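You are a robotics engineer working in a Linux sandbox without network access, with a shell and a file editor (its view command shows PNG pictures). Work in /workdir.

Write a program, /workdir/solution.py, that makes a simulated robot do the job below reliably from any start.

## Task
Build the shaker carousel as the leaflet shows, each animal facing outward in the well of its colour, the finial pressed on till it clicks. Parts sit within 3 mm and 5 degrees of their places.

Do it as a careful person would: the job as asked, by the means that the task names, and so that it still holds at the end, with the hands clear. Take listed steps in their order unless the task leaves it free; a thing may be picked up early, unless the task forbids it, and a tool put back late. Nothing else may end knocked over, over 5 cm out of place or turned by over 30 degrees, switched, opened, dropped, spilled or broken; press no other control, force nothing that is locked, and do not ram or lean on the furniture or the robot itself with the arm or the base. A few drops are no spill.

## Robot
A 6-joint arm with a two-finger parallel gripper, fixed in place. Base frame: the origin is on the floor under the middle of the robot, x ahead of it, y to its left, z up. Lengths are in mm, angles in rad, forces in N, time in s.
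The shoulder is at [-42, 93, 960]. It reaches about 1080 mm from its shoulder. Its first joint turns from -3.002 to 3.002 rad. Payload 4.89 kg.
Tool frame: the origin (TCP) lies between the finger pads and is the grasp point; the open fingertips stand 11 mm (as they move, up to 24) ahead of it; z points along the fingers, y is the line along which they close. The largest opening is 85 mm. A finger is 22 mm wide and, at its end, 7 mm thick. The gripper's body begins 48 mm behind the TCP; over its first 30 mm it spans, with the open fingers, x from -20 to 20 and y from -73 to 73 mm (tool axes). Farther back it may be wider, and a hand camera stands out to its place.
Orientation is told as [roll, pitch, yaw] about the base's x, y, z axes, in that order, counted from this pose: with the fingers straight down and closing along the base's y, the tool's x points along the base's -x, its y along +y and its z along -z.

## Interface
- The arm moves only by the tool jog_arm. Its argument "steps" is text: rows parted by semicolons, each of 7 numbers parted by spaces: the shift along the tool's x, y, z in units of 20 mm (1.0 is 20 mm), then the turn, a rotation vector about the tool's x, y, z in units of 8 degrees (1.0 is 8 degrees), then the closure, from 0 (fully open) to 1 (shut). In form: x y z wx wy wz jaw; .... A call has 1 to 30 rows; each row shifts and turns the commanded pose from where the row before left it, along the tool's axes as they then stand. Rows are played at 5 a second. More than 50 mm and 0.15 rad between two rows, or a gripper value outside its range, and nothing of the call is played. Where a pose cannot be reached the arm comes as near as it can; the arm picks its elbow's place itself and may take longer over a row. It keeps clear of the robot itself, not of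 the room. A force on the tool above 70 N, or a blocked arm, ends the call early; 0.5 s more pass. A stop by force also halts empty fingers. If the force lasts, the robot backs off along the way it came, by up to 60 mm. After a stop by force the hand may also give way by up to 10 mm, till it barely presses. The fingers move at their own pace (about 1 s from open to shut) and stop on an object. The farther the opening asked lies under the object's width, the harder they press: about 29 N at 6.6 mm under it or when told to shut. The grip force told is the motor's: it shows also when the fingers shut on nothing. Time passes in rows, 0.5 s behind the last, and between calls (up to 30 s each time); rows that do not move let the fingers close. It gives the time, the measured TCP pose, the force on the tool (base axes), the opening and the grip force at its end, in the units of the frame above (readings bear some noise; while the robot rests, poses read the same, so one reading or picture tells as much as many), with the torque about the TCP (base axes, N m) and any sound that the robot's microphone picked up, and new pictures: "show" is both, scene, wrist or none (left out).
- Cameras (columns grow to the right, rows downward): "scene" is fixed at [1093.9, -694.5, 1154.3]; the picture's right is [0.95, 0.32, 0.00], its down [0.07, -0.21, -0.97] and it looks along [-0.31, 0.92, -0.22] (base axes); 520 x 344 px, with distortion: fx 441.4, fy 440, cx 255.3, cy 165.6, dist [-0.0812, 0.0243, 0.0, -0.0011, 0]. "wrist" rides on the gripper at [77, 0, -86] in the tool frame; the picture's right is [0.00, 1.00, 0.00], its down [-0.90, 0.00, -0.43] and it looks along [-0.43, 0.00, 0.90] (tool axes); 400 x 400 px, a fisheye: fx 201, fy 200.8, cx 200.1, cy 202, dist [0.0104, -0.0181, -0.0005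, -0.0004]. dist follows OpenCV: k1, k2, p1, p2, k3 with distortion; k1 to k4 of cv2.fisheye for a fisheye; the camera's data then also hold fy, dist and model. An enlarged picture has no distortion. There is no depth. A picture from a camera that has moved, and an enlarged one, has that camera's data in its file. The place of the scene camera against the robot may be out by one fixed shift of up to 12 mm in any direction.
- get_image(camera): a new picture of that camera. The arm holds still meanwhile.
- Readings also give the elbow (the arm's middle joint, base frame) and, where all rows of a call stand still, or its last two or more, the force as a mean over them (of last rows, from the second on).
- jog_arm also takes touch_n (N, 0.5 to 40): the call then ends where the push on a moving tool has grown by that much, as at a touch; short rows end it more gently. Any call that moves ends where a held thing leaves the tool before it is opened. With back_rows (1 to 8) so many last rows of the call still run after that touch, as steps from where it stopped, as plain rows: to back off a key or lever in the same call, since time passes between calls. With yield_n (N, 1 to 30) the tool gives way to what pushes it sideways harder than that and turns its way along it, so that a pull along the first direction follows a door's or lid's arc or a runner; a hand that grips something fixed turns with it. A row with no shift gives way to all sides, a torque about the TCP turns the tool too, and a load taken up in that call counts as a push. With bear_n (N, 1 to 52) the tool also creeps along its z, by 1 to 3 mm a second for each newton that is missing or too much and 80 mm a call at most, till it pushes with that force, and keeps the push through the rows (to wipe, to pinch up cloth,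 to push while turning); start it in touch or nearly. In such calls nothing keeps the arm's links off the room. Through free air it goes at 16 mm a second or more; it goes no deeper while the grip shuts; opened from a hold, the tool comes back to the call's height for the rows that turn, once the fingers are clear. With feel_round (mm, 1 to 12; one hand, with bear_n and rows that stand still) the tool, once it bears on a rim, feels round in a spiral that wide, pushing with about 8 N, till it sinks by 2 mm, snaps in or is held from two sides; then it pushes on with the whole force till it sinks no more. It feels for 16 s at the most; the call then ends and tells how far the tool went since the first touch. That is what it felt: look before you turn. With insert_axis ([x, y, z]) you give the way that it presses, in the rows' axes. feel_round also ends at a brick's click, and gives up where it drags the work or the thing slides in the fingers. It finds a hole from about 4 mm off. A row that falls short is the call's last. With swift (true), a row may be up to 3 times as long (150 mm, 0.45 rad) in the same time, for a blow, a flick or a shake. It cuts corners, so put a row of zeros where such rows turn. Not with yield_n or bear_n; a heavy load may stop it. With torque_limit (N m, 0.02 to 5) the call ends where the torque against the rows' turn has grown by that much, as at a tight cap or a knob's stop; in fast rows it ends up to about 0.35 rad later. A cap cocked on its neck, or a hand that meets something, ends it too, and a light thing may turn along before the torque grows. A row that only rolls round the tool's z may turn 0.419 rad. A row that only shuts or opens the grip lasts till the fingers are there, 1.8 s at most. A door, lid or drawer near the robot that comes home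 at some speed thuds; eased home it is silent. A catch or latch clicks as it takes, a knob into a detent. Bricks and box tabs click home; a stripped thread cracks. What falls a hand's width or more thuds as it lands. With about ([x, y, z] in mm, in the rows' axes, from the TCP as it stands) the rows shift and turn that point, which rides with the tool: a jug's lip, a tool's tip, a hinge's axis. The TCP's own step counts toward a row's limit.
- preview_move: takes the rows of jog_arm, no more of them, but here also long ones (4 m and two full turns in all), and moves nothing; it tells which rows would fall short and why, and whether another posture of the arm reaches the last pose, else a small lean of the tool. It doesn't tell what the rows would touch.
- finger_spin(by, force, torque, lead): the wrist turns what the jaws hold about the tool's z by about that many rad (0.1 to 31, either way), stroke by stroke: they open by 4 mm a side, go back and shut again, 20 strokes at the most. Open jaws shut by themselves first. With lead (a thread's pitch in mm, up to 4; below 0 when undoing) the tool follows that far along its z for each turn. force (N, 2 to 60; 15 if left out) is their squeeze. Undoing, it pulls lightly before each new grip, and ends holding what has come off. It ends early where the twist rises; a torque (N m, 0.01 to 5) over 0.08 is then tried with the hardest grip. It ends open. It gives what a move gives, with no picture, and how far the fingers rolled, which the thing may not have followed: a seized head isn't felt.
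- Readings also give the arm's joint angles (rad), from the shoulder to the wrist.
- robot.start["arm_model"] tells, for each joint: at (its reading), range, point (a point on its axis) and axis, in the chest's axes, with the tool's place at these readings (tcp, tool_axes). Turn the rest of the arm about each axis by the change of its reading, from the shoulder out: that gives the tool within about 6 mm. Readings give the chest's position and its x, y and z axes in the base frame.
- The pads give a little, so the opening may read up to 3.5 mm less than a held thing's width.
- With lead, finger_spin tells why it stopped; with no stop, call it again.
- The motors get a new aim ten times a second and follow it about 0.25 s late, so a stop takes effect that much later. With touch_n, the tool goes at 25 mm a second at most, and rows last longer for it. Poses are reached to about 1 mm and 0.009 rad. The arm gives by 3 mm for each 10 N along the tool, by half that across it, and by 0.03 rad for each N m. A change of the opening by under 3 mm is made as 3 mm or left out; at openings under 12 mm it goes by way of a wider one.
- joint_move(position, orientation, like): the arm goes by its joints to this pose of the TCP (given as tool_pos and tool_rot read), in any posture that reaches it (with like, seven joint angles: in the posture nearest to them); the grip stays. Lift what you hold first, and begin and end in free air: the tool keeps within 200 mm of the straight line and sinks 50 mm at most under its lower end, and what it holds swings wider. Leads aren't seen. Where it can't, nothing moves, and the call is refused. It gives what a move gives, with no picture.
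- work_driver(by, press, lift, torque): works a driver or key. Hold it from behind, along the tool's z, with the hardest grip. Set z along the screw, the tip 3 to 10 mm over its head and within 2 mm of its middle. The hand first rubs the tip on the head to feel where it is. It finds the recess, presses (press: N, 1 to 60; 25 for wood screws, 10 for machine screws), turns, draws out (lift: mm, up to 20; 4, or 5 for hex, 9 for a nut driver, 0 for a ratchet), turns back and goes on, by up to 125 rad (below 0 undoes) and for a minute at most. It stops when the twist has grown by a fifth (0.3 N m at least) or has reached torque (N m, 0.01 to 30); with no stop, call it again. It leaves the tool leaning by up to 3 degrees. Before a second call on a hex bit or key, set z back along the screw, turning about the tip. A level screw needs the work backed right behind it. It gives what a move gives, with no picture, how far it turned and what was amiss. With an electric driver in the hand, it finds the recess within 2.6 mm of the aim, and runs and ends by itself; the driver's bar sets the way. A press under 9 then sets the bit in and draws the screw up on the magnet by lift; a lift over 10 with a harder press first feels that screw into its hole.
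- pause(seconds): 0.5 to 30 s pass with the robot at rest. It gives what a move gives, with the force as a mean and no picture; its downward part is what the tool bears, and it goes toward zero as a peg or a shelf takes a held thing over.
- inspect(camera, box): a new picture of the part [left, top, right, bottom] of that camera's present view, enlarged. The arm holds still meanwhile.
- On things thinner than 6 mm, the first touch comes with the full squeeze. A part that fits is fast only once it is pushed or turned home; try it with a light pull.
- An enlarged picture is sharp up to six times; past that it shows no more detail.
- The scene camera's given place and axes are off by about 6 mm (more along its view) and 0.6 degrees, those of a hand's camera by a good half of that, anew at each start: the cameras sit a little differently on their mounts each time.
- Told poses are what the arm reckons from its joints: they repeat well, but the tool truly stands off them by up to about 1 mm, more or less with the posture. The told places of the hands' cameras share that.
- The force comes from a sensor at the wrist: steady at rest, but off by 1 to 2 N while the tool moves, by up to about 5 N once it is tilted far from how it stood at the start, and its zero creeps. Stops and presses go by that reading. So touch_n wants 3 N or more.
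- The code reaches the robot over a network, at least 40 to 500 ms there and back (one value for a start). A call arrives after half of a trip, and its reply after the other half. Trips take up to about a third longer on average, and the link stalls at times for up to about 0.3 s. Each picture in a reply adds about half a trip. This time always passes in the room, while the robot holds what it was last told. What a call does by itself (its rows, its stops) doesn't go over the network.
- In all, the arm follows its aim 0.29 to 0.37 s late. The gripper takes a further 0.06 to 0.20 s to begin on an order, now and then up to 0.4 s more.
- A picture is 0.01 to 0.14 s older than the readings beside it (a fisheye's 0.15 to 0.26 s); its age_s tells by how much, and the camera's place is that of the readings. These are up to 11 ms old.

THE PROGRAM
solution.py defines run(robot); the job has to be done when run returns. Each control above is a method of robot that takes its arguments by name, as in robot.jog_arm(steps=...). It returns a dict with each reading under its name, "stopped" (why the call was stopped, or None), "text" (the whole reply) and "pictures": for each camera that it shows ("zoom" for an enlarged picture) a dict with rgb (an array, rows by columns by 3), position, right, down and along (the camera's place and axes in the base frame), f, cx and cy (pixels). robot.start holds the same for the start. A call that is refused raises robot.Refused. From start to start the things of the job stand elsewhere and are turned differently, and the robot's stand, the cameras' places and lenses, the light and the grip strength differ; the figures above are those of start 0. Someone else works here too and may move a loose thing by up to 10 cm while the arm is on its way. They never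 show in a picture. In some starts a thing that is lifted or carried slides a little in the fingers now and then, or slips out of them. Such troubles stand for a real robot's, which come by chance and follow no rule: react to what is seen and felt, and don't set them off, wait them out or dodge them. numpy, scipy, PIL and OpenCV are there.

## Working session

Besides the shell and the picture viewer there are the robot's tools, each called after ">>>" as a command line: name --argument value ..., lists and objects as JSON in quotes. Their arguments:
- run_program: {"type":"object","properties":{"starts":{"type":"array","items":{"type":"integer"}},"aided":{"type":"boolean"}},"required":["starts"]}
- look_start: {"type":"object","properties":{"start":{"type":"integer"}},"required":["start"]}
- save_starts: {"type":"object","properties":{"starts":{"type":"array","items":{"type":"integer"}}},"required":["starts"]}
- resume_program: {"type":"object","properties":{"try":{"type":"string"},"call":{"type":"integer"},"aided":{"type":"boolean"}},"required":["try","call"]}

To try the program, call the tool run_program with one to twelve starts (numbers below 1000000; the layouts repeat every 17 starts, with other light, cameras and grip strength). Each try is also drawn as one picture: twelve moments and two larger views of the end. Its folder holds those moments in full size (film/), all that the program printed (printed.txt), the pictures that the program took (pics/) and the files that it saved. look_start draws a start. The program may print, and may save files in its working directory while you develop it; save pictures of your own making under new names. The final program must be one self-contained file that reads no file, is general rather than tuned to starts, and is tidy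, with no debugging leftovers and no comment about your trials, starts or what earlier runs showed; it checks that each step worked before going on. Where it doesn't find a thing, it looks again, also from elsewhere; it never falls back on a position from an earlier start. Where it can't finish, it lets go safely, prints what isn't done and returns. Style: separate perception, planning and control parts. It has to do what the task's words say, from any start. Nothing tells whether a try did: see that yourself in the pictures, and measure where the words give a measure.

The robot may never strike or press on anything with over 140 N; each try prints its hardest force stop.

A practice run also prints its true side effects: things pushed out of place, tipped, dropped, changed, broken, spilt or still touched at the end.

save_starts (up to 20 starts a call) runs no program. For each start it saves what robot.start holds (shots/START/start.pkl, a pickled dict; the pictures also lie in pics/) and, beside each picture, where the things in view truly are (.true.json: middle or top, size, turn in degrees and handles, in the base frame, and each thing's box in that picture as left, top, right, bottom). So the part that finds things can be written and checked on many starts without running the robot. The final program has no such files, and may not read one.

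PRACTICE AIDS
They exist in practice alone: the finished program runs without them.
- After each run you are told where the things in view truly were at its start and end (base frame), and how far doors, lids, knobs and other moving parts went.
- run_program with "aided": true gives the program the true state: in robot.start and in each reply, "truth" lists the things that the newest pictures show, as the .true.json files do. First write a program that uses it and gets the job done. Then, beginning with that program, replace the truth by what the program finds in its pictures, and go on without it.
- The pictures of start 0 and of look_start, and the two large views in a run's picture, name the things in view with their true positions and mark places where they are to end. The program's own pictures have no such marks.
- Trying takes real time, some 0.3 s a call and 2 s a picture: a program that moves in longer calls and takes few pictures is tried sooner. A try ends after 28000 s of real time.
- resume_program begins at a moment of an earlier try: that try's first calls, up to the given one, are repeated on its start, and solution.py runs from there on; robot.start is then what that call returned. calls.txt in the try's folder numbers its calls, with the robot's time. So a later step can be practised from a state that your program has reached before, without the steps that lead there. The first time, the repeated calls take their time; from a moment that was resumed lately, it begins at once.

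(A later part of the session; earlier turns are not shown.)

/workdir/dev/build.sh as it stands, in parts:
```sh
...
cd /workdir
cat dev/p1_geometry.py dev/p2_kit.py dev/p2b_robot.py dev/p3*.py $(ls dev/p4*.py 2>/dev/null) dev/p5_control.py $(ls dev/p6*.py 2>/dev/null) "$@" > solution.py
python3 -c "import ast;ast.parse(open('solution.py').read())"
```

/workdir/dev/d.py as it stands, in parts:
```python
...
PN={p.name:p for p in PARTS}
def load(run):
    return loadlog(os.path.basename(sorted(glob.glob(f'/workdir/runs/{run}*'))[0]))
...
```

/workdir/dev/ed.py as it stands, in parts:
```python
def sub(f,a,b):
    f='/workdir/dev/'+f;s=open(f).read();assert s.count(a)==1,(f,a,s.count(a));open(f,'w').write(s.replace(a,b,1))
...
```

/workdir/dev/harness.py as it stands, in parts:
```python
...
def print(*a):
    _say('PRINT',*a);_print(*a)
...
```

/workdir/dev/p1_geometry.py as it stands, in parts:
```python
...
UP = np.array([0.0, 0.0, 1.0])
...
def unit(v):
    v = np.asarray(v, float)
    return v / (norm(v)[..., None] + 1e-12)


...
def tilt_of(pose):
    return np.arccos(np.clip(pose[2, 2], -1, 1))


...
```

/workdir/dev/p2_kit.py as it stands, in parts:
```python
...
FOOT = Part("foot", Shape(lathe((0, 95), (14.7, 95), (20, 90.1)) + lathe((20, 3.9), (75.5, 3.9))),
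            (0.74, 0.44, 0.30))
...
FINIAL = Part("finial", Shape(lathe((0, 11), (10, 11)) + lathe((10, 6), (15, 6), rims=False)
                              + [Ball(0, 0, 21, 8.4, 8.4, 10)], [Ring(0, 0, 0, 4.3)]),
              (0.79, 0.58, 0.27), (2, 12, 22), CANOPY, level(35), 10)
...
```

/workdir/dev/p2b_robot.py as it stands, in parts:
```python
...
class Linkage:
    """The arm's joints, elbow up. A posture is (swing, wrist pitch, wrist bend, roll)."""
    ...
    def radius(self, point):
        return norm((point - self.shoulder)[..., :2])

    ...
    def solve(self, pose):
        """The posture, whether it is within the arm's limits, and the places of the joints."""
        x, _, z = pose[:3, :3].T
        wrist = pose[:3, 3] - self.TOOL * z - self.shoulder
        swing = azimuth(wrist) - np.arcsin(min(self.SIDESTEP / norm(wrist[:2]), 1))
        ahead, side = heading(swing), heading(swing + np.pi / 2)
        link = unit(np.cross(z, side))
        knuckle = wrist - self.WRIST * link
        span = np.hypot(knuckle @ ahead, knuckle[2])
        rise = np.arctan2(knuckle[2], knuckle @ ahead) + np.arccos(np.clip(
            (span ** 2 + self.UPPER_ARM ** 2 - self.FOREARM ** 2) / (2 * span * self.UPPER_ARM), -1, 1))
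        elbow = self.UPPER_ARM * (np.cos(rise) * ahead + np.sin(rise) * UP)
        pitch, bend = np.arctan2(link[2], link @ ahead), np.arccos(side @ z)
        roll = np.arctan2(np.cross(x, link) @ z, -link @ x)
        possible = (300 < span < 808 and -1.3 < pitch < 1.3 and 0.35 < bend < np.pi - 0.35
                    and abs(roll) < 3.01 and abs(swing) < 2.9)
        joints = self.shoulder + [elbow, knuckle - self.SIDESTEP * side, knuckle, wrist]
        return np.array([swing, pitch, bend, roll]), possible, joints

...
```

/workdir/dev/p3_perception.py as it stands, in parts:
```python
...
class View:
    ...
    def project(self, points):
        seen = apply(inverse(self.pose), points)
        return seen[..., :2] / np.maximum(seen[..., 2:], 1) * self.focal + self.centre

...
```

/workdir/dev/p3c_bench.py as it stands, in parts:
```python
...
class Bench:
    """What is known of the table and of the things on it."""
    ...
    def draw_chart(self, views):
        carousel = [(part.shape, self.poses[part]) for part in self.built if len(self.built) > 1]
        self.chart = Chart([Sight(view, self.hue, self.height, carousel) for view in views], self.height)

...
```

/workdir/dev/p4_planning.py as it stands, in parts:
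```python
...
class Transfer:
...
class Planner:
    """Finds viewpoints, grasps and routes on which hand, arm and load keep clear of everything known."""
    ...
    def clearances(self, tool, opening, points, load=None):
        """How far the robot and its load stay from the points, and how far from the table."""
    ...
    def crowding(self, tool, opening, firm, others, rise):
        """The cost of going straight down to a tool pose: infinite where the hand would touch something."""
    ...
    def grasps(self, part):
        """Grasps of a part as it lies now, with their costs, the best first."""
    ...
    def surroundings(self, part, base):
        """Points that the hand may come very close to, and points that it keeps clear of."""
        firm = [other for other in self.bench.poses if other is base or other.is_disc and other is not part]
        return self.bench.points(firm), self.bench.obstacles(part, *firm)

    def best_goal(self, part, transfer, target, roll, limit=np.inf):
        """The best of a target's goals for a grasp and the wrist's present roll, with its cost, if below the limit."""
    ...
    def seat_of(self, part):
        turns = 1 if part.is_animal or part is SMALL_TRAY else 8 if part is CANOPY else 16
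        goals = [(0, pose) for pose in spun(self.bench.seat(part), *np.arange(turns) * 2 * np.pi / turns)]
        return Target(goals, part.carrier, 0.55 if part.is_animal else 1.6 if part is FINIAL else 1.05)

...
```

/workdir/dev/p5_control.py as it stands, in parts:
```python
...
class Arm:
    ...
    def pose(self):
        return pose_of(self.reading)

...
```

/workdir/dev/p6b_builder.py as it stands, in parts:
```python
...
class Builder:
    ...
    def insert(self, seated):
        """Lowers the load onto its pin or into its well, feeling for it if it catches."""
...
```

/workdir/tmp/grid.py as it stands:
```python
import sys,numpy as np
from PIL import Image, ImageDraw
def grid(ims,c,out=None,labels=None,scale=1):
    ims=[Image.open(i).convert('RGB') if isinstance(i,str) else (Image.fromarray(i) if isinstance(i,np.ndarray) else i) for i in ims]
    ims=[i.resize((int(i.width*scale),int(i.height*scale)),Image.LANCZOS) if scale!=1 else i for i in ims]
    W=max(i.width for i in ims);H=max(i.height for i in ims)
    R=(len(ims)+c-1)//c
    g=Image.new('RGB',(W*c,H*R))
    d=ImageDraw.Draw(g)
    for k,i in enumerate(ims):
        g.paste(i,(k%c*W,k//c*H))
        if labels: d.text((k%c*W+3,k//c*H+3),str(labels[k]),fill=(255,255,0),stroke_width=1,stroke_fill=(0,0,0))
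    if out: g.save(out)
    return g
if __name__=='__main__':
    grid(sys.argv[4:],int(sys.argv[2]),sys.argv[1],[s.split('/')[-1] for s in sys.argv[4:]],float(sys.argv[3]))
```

```bash
cd /workdir/dev; cat p6a_scout.py p6b_builder.py
```

```text
# ======================================================================================================
# The job: looking about
# ======================================================================================================

class Scout:
    """Moves the camera about and keeps the record of the bench up to date."""

    SURVEY_HEIGHT = 340.0
    SEEN = 0.3                          # the least support of an outline that counts as seen
    # Round the foot: the hand's yaw and lean, the camera's distance, and the slant of its sight in the hand.
    CALIBRATION_VIEWS = [(2.4, -0.1, 330, 0.45), (1.4, 0.45, 270, 0.35), (0, 0.5, 260, 0.35), (0, -0.3, 380, 0.45),
                         (0, 0, 250, 0.15), (-1.5, 0.45, 270, 0.35), (-2.6, -0.1, 330, 0.45)]

    def __init__(self, pilot, eye, scene):
        self.pilot, self.eye, self.arm = pilot, eye, pilot.arm
        self.planner, self.bench, self.linkage = pilot.planner, pilot.planner.bench, pilot.planner.linkage
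        place, along = np.array(scene["position"]), np.array(scene["along"])
        self.bearing = self.linkage.bearing(place + along * (self.bench.height + 90 - place[2]) / along[2])
        self.is_fresh = False           # whether the table was charted since the last part was put in

    def sweep(self):
        """Wide views along the table, both ways from where the scene camera looks, as far as the table goes."""
        bench, views = self.bench, []
        for way, first in ((1, 0), (-1, 1)):
            for index in range(first, 9):
                bearing = self.bearing + 0.2 * way * index
                place = self.linkage.point(bearing, (690, 820)[index % 2], bench.height)
                tool = frame(place + self.SURVEY_HEIGHT * UP, tool_axes(bearing - np.pi / 2))
                if not self.planner.is_free(tool, round(self.arm.opening), bench.obstacles()):
                    continue
                self.pilot.travel(tool)
                views.append(self.eye.wide())
                if bench.hue is None:
                    bench.hue = commonest_hue(views[0], place, 250)
                if index > 2 and Sight(views[-1], bench.hue, bench.height, []).labels[..., 0].mean() < 0.2:
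                    break
        return views

    def begin(self):
        """Finds the foot, calibrates the camera on it, and finds the other parts."""
        bench = self.bench
        bench.forget(FOOT)
        self.arm.follow([self.planner.aloft(self.arm.aim, bench.height + self.SURVEY_HEIGHT)])
        views = self.sweep()
        bench.draw_chart(views)
        foot = bench.find_disc(FOOT, STANDS + [0, 0, 4, 0, 0, 0])
        if foot is None:
            raise Trouble("the foot is not to be seen")
        bench.poses[FOOT] = foot
        bench.mark_strangers()
        fit = calibrate(self.eye.mount, self.circle_round(foot), foot)
        if fit.support < 0.4:
            self.eye.mount.pose = self.eye.mount.told
            raise Trouble("the views of the foot do not agree")
        bench.poses[FOOT], bench.built, bench.height = fit.pose, [FOOT], fit.pose[2, 3]
        self.take_stock(views)

    def circle_round(self, foot):
        middle, points, views = apply(foot, 20 * UP), self.bench.obstacles(), []
        for yaw, lean, distance, slant in self.CALIBRATION_VIEWS:
            axes = tool_axes(self.linkage.bearing(middle) + yaw, lean)
            back = axes @ [np.sin(slant), 0, -np.cos(slant)]
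            choices = (frame(middle + (distance + farther) * back - axes @ self.eye.mount.told[:3, 3], axes)
                       for farther in (0, 30, 60, -30, -60))
            tool = next((tool for tool in choices if self.planner.is_free(tool, round(self.arm.opening), points)), None)
            if tool is not None:
                self.pilot.travel(tool)
                views.append(self.eye.close_up(apply(foot, FOOT.shape.skin), 15))
        return views

    def take_stock(self, views):
        """Draws the chart anew and finds every loose part whose place is not known."""
        bench, refuted = self.bench, []
        bench.draw_chart(views)
        for part in bench.gone():
            bench.forget(part)
        for _ in range(3):
            for part in bench.missing():
                pose = bench.find_disc(part) if part.is_disc else None
                if pose is not None:
                    bench.poses[part] = pose
            places = bench.find_small_parts([part for part in bench.missing() if not part.is_disc], refuted)
            bench.poses.update({part: standing(place) for part, place in places.items()})
            bench.mark_strangers()
            unseen = [part for part in bench.loose() if part not in bench.views]
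            for part in sorted(unseen, key=lambda part: self.linkage.bearing(bench.poses[part][:3, 3])):
                if not self.identify(part):
                    refuted.append((part, bench.poses.pop(part)[:3, 3]))
        bench.mark_strangers()
        self.is_fresh = True

    def look_at(self, part, margin, unlike=None):
        """Goes to where a part is seen well, and takes its picture."""
        tool = self.planner.viewpoint(part, margin, self.arm.aim, self.eye.mount.pose, round(self.arm.opening),
                                      self.pilot.load, unlike)
        if tool is None:
            raise Trouble(f"the {part.name} cannot be looked at")
        self.pilot.travel(tool)
        return self.eye.close_up(self.bench.points([part]), margin)

    def identify(self, part):
        """Takes a close look at a loose part whose place is known roughly; if need be, from a second side."""
        bench, view = self.bench, None
        for margin in (22, 60):
            view = self.look_at(part, margin, view and view.eye)
            pose = bench.identify(part, bench.poses[part][:3, 3], view)
            if pose is not None:
                bench.poses[part], bench.views[part] = pose, view
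                return True
        return False

    def confirm(self, part):
        """From above a loose part: is it still there, and nothing new beside it? Sharpens its pose."""
        bench, pose = self.bench, self.bench.poses[part]
        middle = apply(pose, part.shape.middle)
        view = self.eye.close_up(bench.points([part]), 12 if part.is_disc else 55)
        screens, slack = bench.screens(part), resting_slack(pose)
        fit = track(part.shape, [pose], [], view, screens, slack)
        moved = norm(apply(fit.pose, part.shape.middle) - middle)
        if fit.support < self.SEEN or moved > 6:
            bench.forget(part)
            raise Trouble(f"the {part.name} is no longer where it was")
        if moved < 3 and part in bench.views:
            both = refine(part.shape, fit.pose, [view, bench.views[part]], screens, slack, (1.5, 1, 0.8, 0.6, 0.6))
            fit = both if both.support > self.SEEN else fit
        bench.poses[part] = fit.pose
        if not self.is_fresh and bench.shows_intruder(view, middle):
            raise Unrecorded(f"something has come close to the {part.name}")

    def measure_load(self, view):
        """How the held part sits in the fingers: it may have slid down, or swung about the pads."""
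        load = self.pilot.load
        pose, pads = view.tool @ load.pose, apply(view.tool, 10 * UP)
        fit = track(load.part.shape, [pose], [], view, (), IN_HAND)
        if fit.support < 0.85 * load.support:
            slid = [raised(turned_about(pose, pads, swing * view.tool[:3, 1]), -drop)
                    for swing, drop in product(np.linspace(-0.45, 0.45, 7), (0, 4, 8, 13))]
            fit = best_of([fit, search(load.part.shape, slid, view, (), 5, IN_HAND * [1, 1, 2, 1, 1, 1], 8)])
        if fit.support < self.SEEN:
            raise Trouble(f"the {load.part.name} does not sit right in the fingers")
        load.pose, load.support = inverse(view.tool) @ fit.pose, fit.support

    def measure_built(self, part, view):
        """Measures a part of the stack anew; tells whether it was seen."""
        bench, stances = self.bench, self.bench.stances(part)
        turned = spun(stances[-1], -0.25, -0.12, 0.12, 0.25) if part.folds else []
        fit = track(part.shape, stances, turned, view, bench.screens(part) + self.pilot.carried(), ON_CAROUSEL)
        if fit.support > self.SEEN:
            bench.update(part, fit.pose)
        return fit.support > self.SEEN

    def find_carousel(self):
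        """Finds the carousel within a hand's length of where it was, and how its trays are turned now."""
        bench = self.bench
        parts = [tray for tray in (LARGE_TRAY, SMALL_TRAY) if tray in bench.built] or [FOOT]
        for part, spread in zip(parts, (120, 0)):
            steps, view = np.arange(-spread, spread + 1, 40), None
            for _ in range(4):
                view = self.look_at(part, 20 + spread, view and view.eye)
                guesses = [pose for x, y in product(steps, steps) if np.hypot(x, y) <= spread
                           for pose in standing_poses(part, bench.stances(part)[0][:3, 3] + [x, y, 0])]
                fit = search(part.shape, guesses, view, self.pilot.carried(), 26, tries=6)
                if fit.support > self.SEEN + 0.05:
                    bench.update(part, bench.turn_by_colour(part, fit.pose, view))
                    break
            else:
                raise Trouble(f"the {part.name} is not to be seen")

    def sits_right(self, part, view):
        """Whether a built part is seen in its seat and, for an animal, facing outward."""
        bench = self.bench
        seat = bench.seat(part)
        likely = spun(seat, yaw_of(inverse(seat) @ bench.poses[part]))
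        fit = track(part.shape, likely, [], view, bench.screens(part), ON_CAROUSEL)
        off = inverse(seat) @ fit.pose
        if fit.support > self.SEEN:
            bench.poses[part] = fit.pose
        return (fit.support > self.SEEN and norm(off[:2, 3]) < 2.8 and abs(off[2, 3]) < 2.8
                and not (part.is_animal and abs(yaw_of(off)) > np.radians(3.3)))


# ======================================================================================================
# The job: building
# ======================================================================================================

class Builder:
    """Takes the parts one after another and puts them in their places."""

    PATIENCE = 8                        # setbacks in a row after which the job is given up

    def __init__(self, robot):
        self.bench, self.arm = Bench(USUAL_TABLE_HEIGHT), Arm(robot)
        self.planner = Planner(Linkage(robot.start), self.bench)
        self.pilot, self.eye = Pilot(self.arm, self.planner), Eye(robot, self.arm)
        self.scout = Scout(self.pilot, self.eye, robot.start["pictures"]["scene"])

    def headroom(self, tool, top):
        """How far the hand must rise from a pose to be clear above a height."""
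        return top + 15 - apply(tool, hand(round(self.arm.opening)).skin)[:, 2].min()

    def pick(self, part, transfer):
        arm, bench = self.arm, self.bench
        arm.set_opening(transfer.opening)
        tool, top = bench.poses[part] @ transfer.grasp, bench.points([part])[:, 2].max()
        lookout = raised(tool, self.headroom(tool, max(top, bench.height + 100)))
        self.pilot.travel(self.planner.aloft(lookout, 0))
        self.scout.confirm(part)
        tool = bench.poses[part] @ transfer.grasp
        if not (arm.follow([raised(tool, self.headroom(tool, top))], speed=100)
                and arm.follow([tool], speed=25, touch_n=6)):
            bench.forget(part)
            raise Trouble(f"the fingers met something at the {part.name}")
        arm.set_opening(0)
        load = Load(part, inverse(arm.pose) @ bench.poses[part], transfer.opening)
        bench.forget(part)
        if abs(arm.opening + 1.5 - part.grip[2]) > 10:
            raise Trouble(f"the fingers did not close on the {part.name}")
        self.pilot.load = load
        if not arm.follow([raised(arm.aim, 30)], speed=50, rest=1):
            raise Trouble(f"the {part.name} did not come along")
        self.scout.measure_load(self.eye.close_up(apply(arm.pose @ load.pose, part.shape.skin), 10))

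    def goal_for_load(self, target):
        load = self.pilot.load
        roll = self.planner.linkage.solve(self.arm.aim)[0][3]
        goal, _ = self.planner.best_goal(load.part, Transfer(inverse(load.pose), load.opening), target, roll)
        if goal is None:
            raise Trouble(f"the {load.part.name} cannot be put there as it is held")
        return goal

    def line_up(self):
        """Brings the load just over its seat and measures both. Returns the tool's pose for seating it, or
        None if the carousel is not as it was."""
        arm, bench, load, part = self.arm, self.bench, self.pilot.load, self.pilot.load.part
        guide = FOOT if part is LARGE_TRAY else part.carrier
        if self.planner.in_the_way(part):
            raise Trouble(f"something is in the way of the {part.name}")
        twist = inverse(bench.seat(part)) @ self.goal_for_load(self.planner.seat_of(part))
        if part.is_disc and not self.scout.measure_built(guide, self.scout.look_at(guide, 15)):
            return None
        self.pilot.travel(raised(bench.seat(part) @ twist @ inverse(load.pose), part.lead_in + self.HOVER))
        around = apply(bench.seat(part), (95 if guide is FOOT else 50) * circle(12) @ np.eye(3)[:2])
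        view = self.eye.close_up(np.vstack([apply(arm.pose @ load.pose, part.shape.skin), around]), 8)
        self.scout.measure_load(view)
        if not part.is_disc and not self.scout.measure_built(guide, view):
            return None
        return bench.seat(part) @ twist @ inverse(load.pose)

    HOVER = 18.0

    def insert(self, seated):
        """Lowers the load onto its pin or into its well, feeling for it if it catches."""
        arm, part = self.arm, self.pilot.load.part

        def height():
            return arm.pose[2, 3] - seated[2, 3]

        def lower(*stages):
            return all(arm.follow([raised(arm.aim, seated[2, 3] + level - arm.aim[2, 3])], speed=speed, touch_n=3.5)
                       for level, speed in stages if seated[2, 3] + level < arm.aim[2, 3])

        arm.follow([raised(seated, max(height(), part.lead_in + 10))], [raised(seated, part.lead_in + 4)],
                   speed=25, touch_n=5)
        home = -0.5 if part.is_animal else -2.5
        if not lower((max(part.lead_in - 4, home), 5), (3, 15), (home, 5)) and height() > 2.5:
            self.pilot.check_load()
            arm.feel_for_hole()
            lower((3, 15), (home, 5))
        self.pilot.check_load()
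        if part is FINIAL:
            arm.follow([raised(arm.aim, -16)], speed=5, touch_n=35)
        elif height() > 3.5:
            arm.follow([raised(arm.aim, part.lead_in + self.HOVER - height())], speed=25)
            raise Trouble(f"the {part.name} does not go in")

    def let_go(self):
        """Opens the fingers and rises clear of the part."""
        arm, bench, load = self.arm, self.bench, self.pilot.load
        bench.poses[load.part], self.pilot.load = arm.pose @ load.pose, None
        arm.set_opening(load.opening)
        rise = self.headroom(arm.aim, bench.points([load.part])[:, 2].max())
        arm.follow([raised(arm.aim, rise)], speed=60, rest=1)

    def check(self, part):
        """Counts a part as built if it is seen to sit right, from above or else from the side."""
        bench = self.bench
        bench.built.append(part)
        for aside in (False, True):
            view = self.scout.look_at(part, 30) if aside else self.eye.close_up(bench.points([part]), 30)
            if part.is_animal:
                self.scout.measure_built(part.carrier, view)
            if self.scout.sits_right(part, view):
                return
        bench.built.remove(part)
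        raise Trouble(f"the {part.name} does not sit right")

    def set_down(self):
        """Stands the load on a free place of the table."""
        arm, load = self.arm, self.pilot.load
        goal = self.goal_for_load(self.planner.parking_for(load.part, arm.pose[:3, 3]))
        self.pilot.travel(raised(goal @ inverse(load.pose), 40))
        try:
            self.scout.measure_load(self.eye.close_up(apply(arm.pose @ load.pose, load.part.shape.skin), 10))
        except Trouble as trouble:
            print(f"Setting it down as it is: {trouble}.")
        tool = goal @ inverse(load.pose)
        if arm.follow([raised(tool, 25)], [raised(tool, 5)], speed=25, touch_n=4):
            arm.follow([raised(tool, -6)], speed=6, touch_n=4)
        self.pilot.check_load()
        self.let_go()
        self.bench.poses[load.part] = goal
        if not self.scout.identify(load.part):
            self.bench.forget(load.part)

    def move_aside(self, parts):
        """Stands the first of these parts that can be taken on a free place."""
        for part in parts:
            transfer = self.planner.transfer(part, self.planner.parking_for(part, self.bench.poses[part][:3, 3]))
            if transfer:
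                self.pick(part, transfer)
                return self.set_down()
        raise Trouble(f"the {parts[0].name} cannot be taken")

    def add(self, part):
        """Puts a part in its place, or does what that needs first."""
        planner = self.planner
        if planner.in_the_way(part):
            return self.move_aside(planner.in_the_way(part))
        transfer = planner.transfer(part, planner.seat_of(part))
        if transfer is None:
            return self.move_aside([part, *planner.neighbours(part)])
        self.pick(part, transfer)
        seated = self.line_up()
        if seated is None:
            self.scout.find_carousel()
            seated = self.line_up()
        if seated is None:
            raise Trouble(f"the seat of the {part.name} is not to be seen")
        self.insert(seated)
        self.let_go()
        self.check(part)
        self.scout.is_fresh = False

    def free_hand(self):
        """After a setback: stands what is held on the table, or opens the fingers and rises."""
        if self.pilot.load and self.arm.is_holding:
            return self.set_down()
        self.pilot.load = None
        self.arm.set_opening(max(self.arm.opening + 12 * self.arm.is_holding, 40))
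        self.arm.follow([raised(self.arm.aim, max(self.headroom(self.arm.aim, self.bench.height + 110), 0))], speed=80)

    def next_part(self):
        return next((part for part in STEPS if part not in self.bench.built), None)

    def build(self):
        bench, setbacks, trouble = self.bench, 0, None
        while self.next_part() and setbacks < self.PATIENCE:
            part = self.next_part()
            try:
                if trouble:
                    self.free_hand()
                if not bench.built:
                    self.scout.begin()
                elif bench.missing() or isinstance(trouble, Unrecorded):
                    self.scout.take_stock(self.scout.sweep())
                if part not in bench.poses:
                    raise Trouble(f"the {part.name} is not to be seen")
                trouble = None
                self.add(part)
            except Trouble as error:
                trouble = error
                print(f"Setback: {trouble}.")
            setbacks = 0 if part in bench.built else setbacks + 1


def run(robot):
    Builder(robot).build()
```

```bash
cd /workdir; dev/lg 013 "add finial" 20; cat > tmp/f1.py <<'E'
import sys;sys.path.insert(0,'/workdir/dev')
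from d import *
def state(run,part,n=0):
    D=load(run);S=[x for x in D['states'] if x['part']==part][n]
    b=Bench(S['height']);b.hue=S['hue'];b.draw_chart([D['views'][i] for i in S['sights']]);b.strangers=S['strangers']
    b.poses={PN[k]:q for k,q in S['poses'].items()};b.built=[PN[k] for k in S['built']]
    return D,S,b,Planner(Linkage(D['start']),b)
if __name__=='__main__':
    D,S,b,P=state('013','finial')
    p=b.poses[FINIAL];print(p,np.degrees(tilt_of(p)),P.linkage.radius(p[:3,3]),P.linkage.radius(b.poses[FOOT][:3,3]))
    G=P.grasps(FINIAL);print(len(G))
    around=P.surroundings(None,FINIAL)
    for c,g in G[:30]:
        t=p@g
        print(round(c,2),'lean',np.degrees(np.arccos(-g[2,2])).round(),'slant',np.degrees(np.arccos(-t[2,2])).round(),g[:3,3],P.clearances(t,38,around[0]),P.crowding(t,38,*around,60),P.best_goal(FINIAL,Transfer(g,38),P.seat_of(FINIAL),0)[1])
E
python3 tmp/f1.py
```

```text
[359 p106] === add finial
[359 p106] transfer finial None
[359 p106] transfer finial None
[359 p106] TROUBLE the finial cannot be taken
[359 p106] PRINT Setback: the finial cannot be taken.
[361 p106] === add finial
[361 p106] transfer finial None
[361 p106] transfer finial None
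[361 p106] TROUBLE the finial cannot be taken
[361 p106] PRINT Setback: the finial cannot be taken.
[363 p106] === add finial
[363 p106] transfer finial None
[363 p106] transfer finial None
[363 p106] TROUBLE the finial cannot be taken
[363 p106] PRINT Setback: the finial cannot be taken.
[365 p106] === add finial
[365 p106] transfer finial None
[365 p106] transfer finial None
[365 p106] TROUBLE the finial cannot be taken
[365 p106] PRINT Setback: the finial cannot be taken.
[[ -0.22  -0.31   0.93 -57.71]
 [ -0.07   0.95   0.3  844.35]
 [ -0.97  -0.    -0.23 750.92]
 [  0.     0.     0.     1.  ]] 103.12670704886396 852.4460551468891 688.2453717335853
2
3.72 lean 90.0 slant 13.0 [-19.93  -0.01  11.69] (np.float64(8.025042380479704), np.float64(3.2539736966107284)) 0.0 inf
3.8 lean 90.0 slant 13.0 [-19.93  -0.01  11.69] (np.float64(8.025042380479704), np.float64(3.2539736966107284)) 0.0 inf
```

```bash
cd /workdir; cat > tmp/f2.py <<'E'
import sys;sys.path.insert(0,'/workdir/tmp')
from f1 import *
D=load('013')
print(D['start']['arm_model']['range'],D['start']['arm_model']['at'])
for r in ('011','012_start0','012_start10','012_start3'):
    try:
        D=load(r);p=D['states'][0]['poses'].get('finial');print(r,np.degrees(tilt_of(p)),p[:3,3])
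    except Exception as e:print(r,e)
E
python3 tmp/f2.py; grep -n "finial" runs/01[12]*/log.txt | grep -i "search" | cut -c1-200 | head
```

```text
[[-2.96706, 2.96706], [-1.65806, 1.95477], [0.0, 0.0], [0.03491, 2.86234], [-1.15192, 4.76475], [-2.96706, 2.96706], [-3.05433, 3.05433]] [0.27768, -0.1665, 0.0, 1.95634, 1.78861, 1.5708, 0.27733]
011 99.7644369207607 [230.78 776.7  754.22]
012_start0 103.39206554891946 [231.51 778.99 752.19]
012_start10 103.25999773331009 [400.3  588.09 751.94]
012_start3 103.12670704886396 [-57.71 844.35 750.92]
runs/011_start0/log.txt:104:[ 66 p31   19s]    search identify finial sup 0.26 at [240.6 788.8 741.1] d [1.6 0.7 0. ] rot [ 0. -0. -0.]
runs/011_start0/log.txt:105:[ 66 p31   19s]    search identify finial sup 0.42 at [230.8 776.7 754.2] d [  8.2 -11.5  -0.4] rot [-50.4  -4.6 -11.4]
runs/012_start0/log.txt:99:[ 66 p31   16s]    search identify finial sup 0.19 at [235.8 779.2 740.7] d [-2.8 -7.7 -0. ] rot [0. 0. 0.]
runs/012_start0/log.txt:100:[ 66 p31   16s]    search identify finial sup 0.58 at [231.5 779.  752.2] d [ 7.9 -7.9 -1.5] rot [-51.4   0.8 -11.3]
runs/012_start10/log.txt:98:[ 66 p31   18s]    search identify finial sup 0.18 at [405.8 586.3 740.6] d [-4.1 -8.5 -0. ] rot [-0.   0.   0.1]
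runs/012_start10/log.txt:99:[ 66 p31   19s]    search identify finial sup 0.59 at [400.3 588.1 751.9] d [ 5.5 -6.7 -1.6] rot [-37.3   0.2  -9.2]
runs/012_start3/log.txt:114:[ 74 p35   21s]    search identify finial sup 0.17 at [-53.9 843.7 739.6] d [-8.  -4.2  0. ] rot [ 0. -0.  0.]
runs/012_start3/log.txt:115:[ 74 p35   22s]    search identify finial sup 0.61 at [-57.7 844.4 750.9] d [ 3.2 -3.5 -1.5] rot [-17.4   0.2  -4.1]
```

View /workdir/runs/003_start5/pics/005_zoom.png

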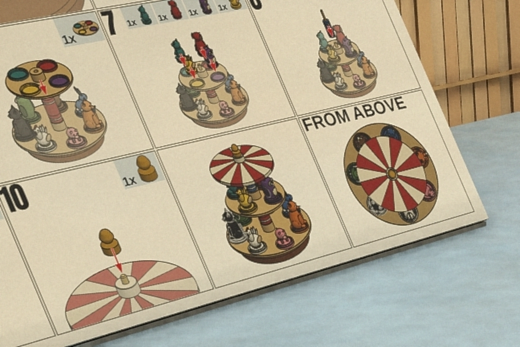

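```bash
cd /workdir/dev; cat ed.py; python3 - <<'E'
from ed import *
sub('p2b_robot.py','-1.3 < pitch < 1.3','-1.3 < pitch < 1.85')
E
cd ..; python3 tmp/f1.py; dev/res 013 finial
```

```text
def sub(f,a,b):
    f='/workdir/dev/'+f;s=open(f).read();assert s.count(a)==1,(f,a,s.count(a));open(f,'w').write(s.replace(a,b,1))
def between(f,a,b,new):
    f='/workdir/dev/'+f;s=open(f).read();assert s.count(a)==1,(f,a,s.count(a));i=s.index(a);j=s.index(b,i+len(a)) if b else len(s);open(f,'w').write(s[:i]+new+s[j:])
[[ -0.22  -0.31   0.93 -57.71]
 [ -0.07   0.95   0.3  844.35]
 [ -0.97  -0.    -0.23 750.92]
 [  0.     0.     0.     1.  ]] 103.12670704886396 852.4460551468891 688.2453717335853
2
3.72 lean 90.0 slant 13.0 [-19.93  -0.01  11.69] (np.float64(8.025042380479704), np.float64(3.2539736966107284)) 0.0 4.126101188045941e-05
3.8 lean 90.0 slant 13.0 [-19.93  -0.01  11.69] (np.float64(8.025042380479704), np.float64(3.2539736966107284)) 0.0 inf
013_start3 359
```

>>> resume_program --try "013_start3" --call 359 --aided true

```text
start 3: the program ran to its end; ended at 910 s after 23 calls; force stops 0; side effects: none; picture: runs/014_start3/film.png
truly, at the start (base frame, mm): carousel foot middle [364.0, 619.0, 778.0], turned -52.0 degrees; brass bearing middle [443.0, 814.0, 745.0], turned 57.0 degrees; large tray middle [249.0, 862.0, 754.0], turned -51.0 degrees; hen shaker middle [439.0, 381.0, 771.0], turned 111.0 degrees; pig shaker middle [787.0, 403.0, 761.0], turned -153.0 degrees; fox shaker middle [644.0, 259.0, 778.0], turned 116.0 degrees; rabbit shaker middle [261.0, 510.0, 776.0], turned -24.0 degrees; bear shaker middle [371.0, 418.0, 775.0], turned -156.0 degrees; owl shaker middle [468.0, 494.0, 774.0], turned 34.0 degrees; cat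 shaker middle [589.0, 461.0, 778.0], turned -81.0 degrees; thick column middle [-21.0, 903.0, 796.0], turned -42.0 degrees; small tray middle [653.0, 586.0, 754.0], turned -50.0 degrees; hen shaker middle [627.0, 159.0, 771.0], turned -124.0 degrees; owl shaker middle [517.0, 411.0, 774.0], turned 18.0 degrees; dog shaker middle [769.0, 310.0, 778.0], turned -10.0 degrees; bear shaker middle [565.0, 207.0, 775.0], turned -39.0 degrees
truly, at the end (base frame, mm): carousel foot middle [363.0, 619.0, 778.0], turned -52.0 degrees; large tray middle [364.0, 619.0, 784.0], turned -67.0 degrees; hen shaker middle [286.0, 586.0, 807.0], turned -67.0 degrees; pig shaker middle [341.0, 537.0, 797.0], turned -16.0 degrees; fox shaker middle [414.0, 549.0, 814.0], turned 35.0 degrees; rabbit shaker middle [449.0, 614.0, 812.0], turned 86.0 degrees; bear shaker middle [421.0, 682.0, 811.0], turned 140.0 degrees; owl shaker middle [350.0, 703.0, 810.0], turned -170.0 degrees; cat shaker middle [290.0, 659.0, 814.0], turned -118.0 degrees; thick column middle [363.0, 619.0, 854.0], turned -87.0 degrees; small tray middle [363.0, 619.0, 878.0], turned -68.0 degrees; hen shaker middle [313.0, 600.0, 901.0], turned -69.0 degrees; owl shaker middle [382.0, 569.0, 904.0], turned 21.0 degrees; dog shaker middle [411.0, 637.0, 908.0], turned 114.0 degrees; bear shaker middle [343.0, 668.0, 905.0], turned -158.0 degrees; thin column middle [363.0, 619.0, 946.0], turned -35.0 degrees
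```

```bash
cd /workdir; cut -c1-230 runs/014_start3/log.txt; dev/sh 014 107,108,109,110 1.2 4
```

```text
[359 p106    3s] === add finial
[359 p106    3s] transfer finial ('lean 90 dir 0 open 38', [-19.9, -0.0, 11.7])
[360 p106    3s] jog_arm 2  [359.2, 615.4, 1030.4] F [0.0, 0.5, 1.3] w 37.7 
[361 p106    3s] jog_arm 21  [-43.7, 849.4, 881.2] F [1.3, 0.8, 0.3] w 37.7 
[362 p107    3s] picture confirm:finial
[362 p107    3s]    track confirm finial sup 0.59 at [-56.9 843.4 747.9] d [ 0.8 -1.  -3.1] rot [0.5 0.4 0.1]
[363 p107    4s] jog_arm 4  [-42.7, 848.9, 803.4] F [1.6, 1.0, 0.2] w 37.7 
[364 p107    4s] jog_arm 8 touch_n=6 [-42.7, 848.8, 766.6] F [1.4, 0.5, 0.0] w 37.7 
[365 p107    4s] jog_arm 2  [-42.7, 848.8, 766.8] F [1.2, 0.9, 0.1] w 21.5 
[366 p107    4s] jog_arm 5  [-42.4, 848.8, 796.0] F [1.6, 1.1, -0.6] w 21.5 
[367 p108    4s] picture pick:finial
[367 p108    4s]    track measure_load  sup 0.58 at [-56.9 844.1 779.5] d [-0.3  0.7  2.5] rot [ 0.5 -0.3  0.1]
[368 p108    5s] jog_arm 30  [344.2, 611.3, 1074.0] F [-1.7, -0.6, 3.3] w 21.5 
[369 p108    5s] jog_arm 3  [343.4, 611.9, 1029.8] F [-1.6, -1.0, 4.3] w 21.5 
[370 p109    5s] picture line_up:finial
[370 p109    5s]    track measure_load  sup 0.57 at [ 360.7  618.9 1018.3] d [-0.8 -0.4 -0.4] rot [-0.2  0.3  0. ]
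[370 p109    5s]    track measure_built canopy sup 0.52 at [362.2 619.6 955.6] d [0.5 0.8 0.1] rot [0.  0.  1.3]
[371 p109    5s] jog_arm 5 touch_n=5 [344.8, 612.6, 1015.7] F [-1.7, -1.0, 4.0] w 21.5 
[372 p109    5s] jog_arm 9 touch_n=3.5 [345.0, 612.5, 1007.4] F [-1.8, -1.0, 4.4] w 21.5 
[373 p109    5s] jog_arm 2 touch_n=3.5 [345.2, 612.5, 1005.1] F [-1.9, -1.1, 7.7] w 21.5 
[374 p109    5s] jog_arm 6 touch_n=3.5 [344.3, 611.8, 1004.8] F [-2.0, -0.9, 6.8] w 21.5 stopped in row 5: TOUCH (line)
[375 p109    5s] jog_arm 10 bear_n=8 feel_round=4 [344.8, 611.8, 1004.4] F [-1.1, -0.6, 13.8] w 21.5 went: [0.5, -0.6, -0.2]
[376 p109    5s] jog_arm 5 touch_n=3.5 [345.0, 611.3, 1003.9] F [-1.7, -0.7, 2.5] w 21.5 heard: snap | stopped in row 4: TOUCH (line)
[377 p109    5s] jog_arm 17 touch_n=35 [344.8, 611.4, 1001.2] F [-0.1, -1.2, 35.8] w 21.5 
[378 p109    5s] jog_arm 2  [345.0, 611.8, 1001.4] F [-1.6, -1.2, 4.6] w 38.5 
[379 p109    5s] jog_arm 9  [345.2, 611.9, 1074.7] F [-1.5, -0.9, 4.2] w 38.5 
[380 p110    5s] picture check:finial
[380 p110    5s]    track sits_right finial sup 0.37 at [366.9 621.6 990.7] d [4.7 1.9 0. ] rot [0.  0.1 0.2]
[380 p110    5s]   CHECK finial False [ 3.5 -3.7  0. ] [  0.1 -44.9]
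[381 p110    5s] jog_arm 16  [351.8, 579.3, 1121.7] F [-0.3, 0.4, 1.3] w 38.5 
[382 p111    5s] picture look_at:finial
[382 p111    6s]    track sits_right finial sup 0.56 at [362.5 619.9 990.8] d [0.2 0.3 0.1] rot [-0.   0.1  0.2]
[382 p111    6s]   CHECK finial True [ 0.3 -0.1  0.1] [  0.1 -44.7]
```

View /workdir/tmp/a.png

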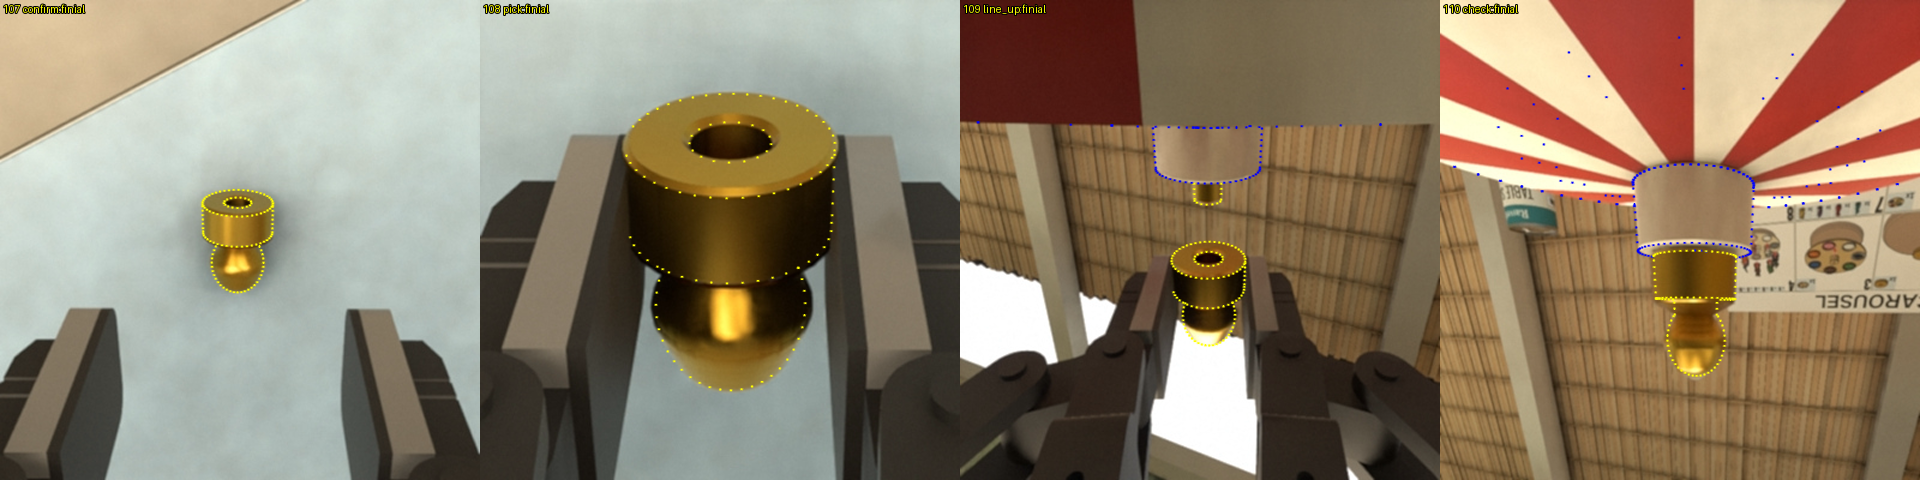

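```bash
cd /workdir; cat > tmp/f3.py <<'E'
import sys;sys.path.insert(0,'/workdir/tmp')
from f1 import *
D=load('014');pose=D['end']['poses']['finial']
ims=[]
for i in (110,111):
    v=D['views'][i];o=pose[:3,3];side=unit(np.cross(UP,v.eye-o))
    k=14;ys,zs=np.meshgrid(np.arange(-18,18,1/k),np.arange(38,-6,-1/k))
    P=o+ys[...,None]*side+zs[...,None]*UP
    im=cv2.remap(v.rgb,v.project(P).astype(np.float32),None,cv2.INTER_CUBIC)
    for z in range(0,36,5):cv2.line(im,(0,int((38-z)*k)),(36*k,int((38-z)*k)),(0,255,255),1)
    for y in range(-15,16,5):cv2.line(im,(int((y+18)*k),0),(int((y+18)*k),44*k),(0,255,255),1)
    ims.append(im);print(v.eye-o)
grid(ims,2,'/workdir/tmp/a.png',['110','111'])
E
python3 tmp/f3.py; tail -3 runs/014_start3/calls.txt | cut -c1-200
```

```text
[-96.37 -38.6   12.9 ]
[ -52.91 -119.62  195.79]
380 905.0 s inspect
381 909.4 s jog_arm
382 909.7 s inspect
```

View /workdir/tmp/a.png

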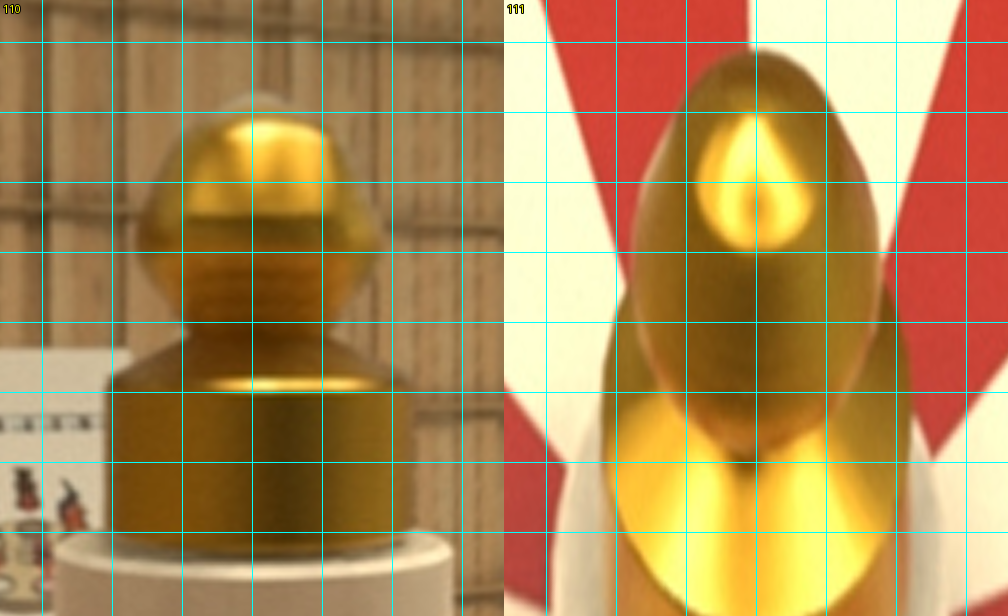

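```bash
cd /workdir; python3 - <<'E'
import cv2,numpy as np
im=cv2.imread('runs/003_start5/pics/005_zoom.png')
src=np.float32([[297,119],[431,94],[487,217],[348,247]]);dst=np.float32([[0,0],[760,0],[760,860],[0,860]])
cv2.imwrite('tmp/a.png',cv2.warpPerspective(im,cv2.getPerspectiveTransform(src,dst),(760,860),flags=cv2.INTER_CUBIC))
E
```

```text
(no output)
```

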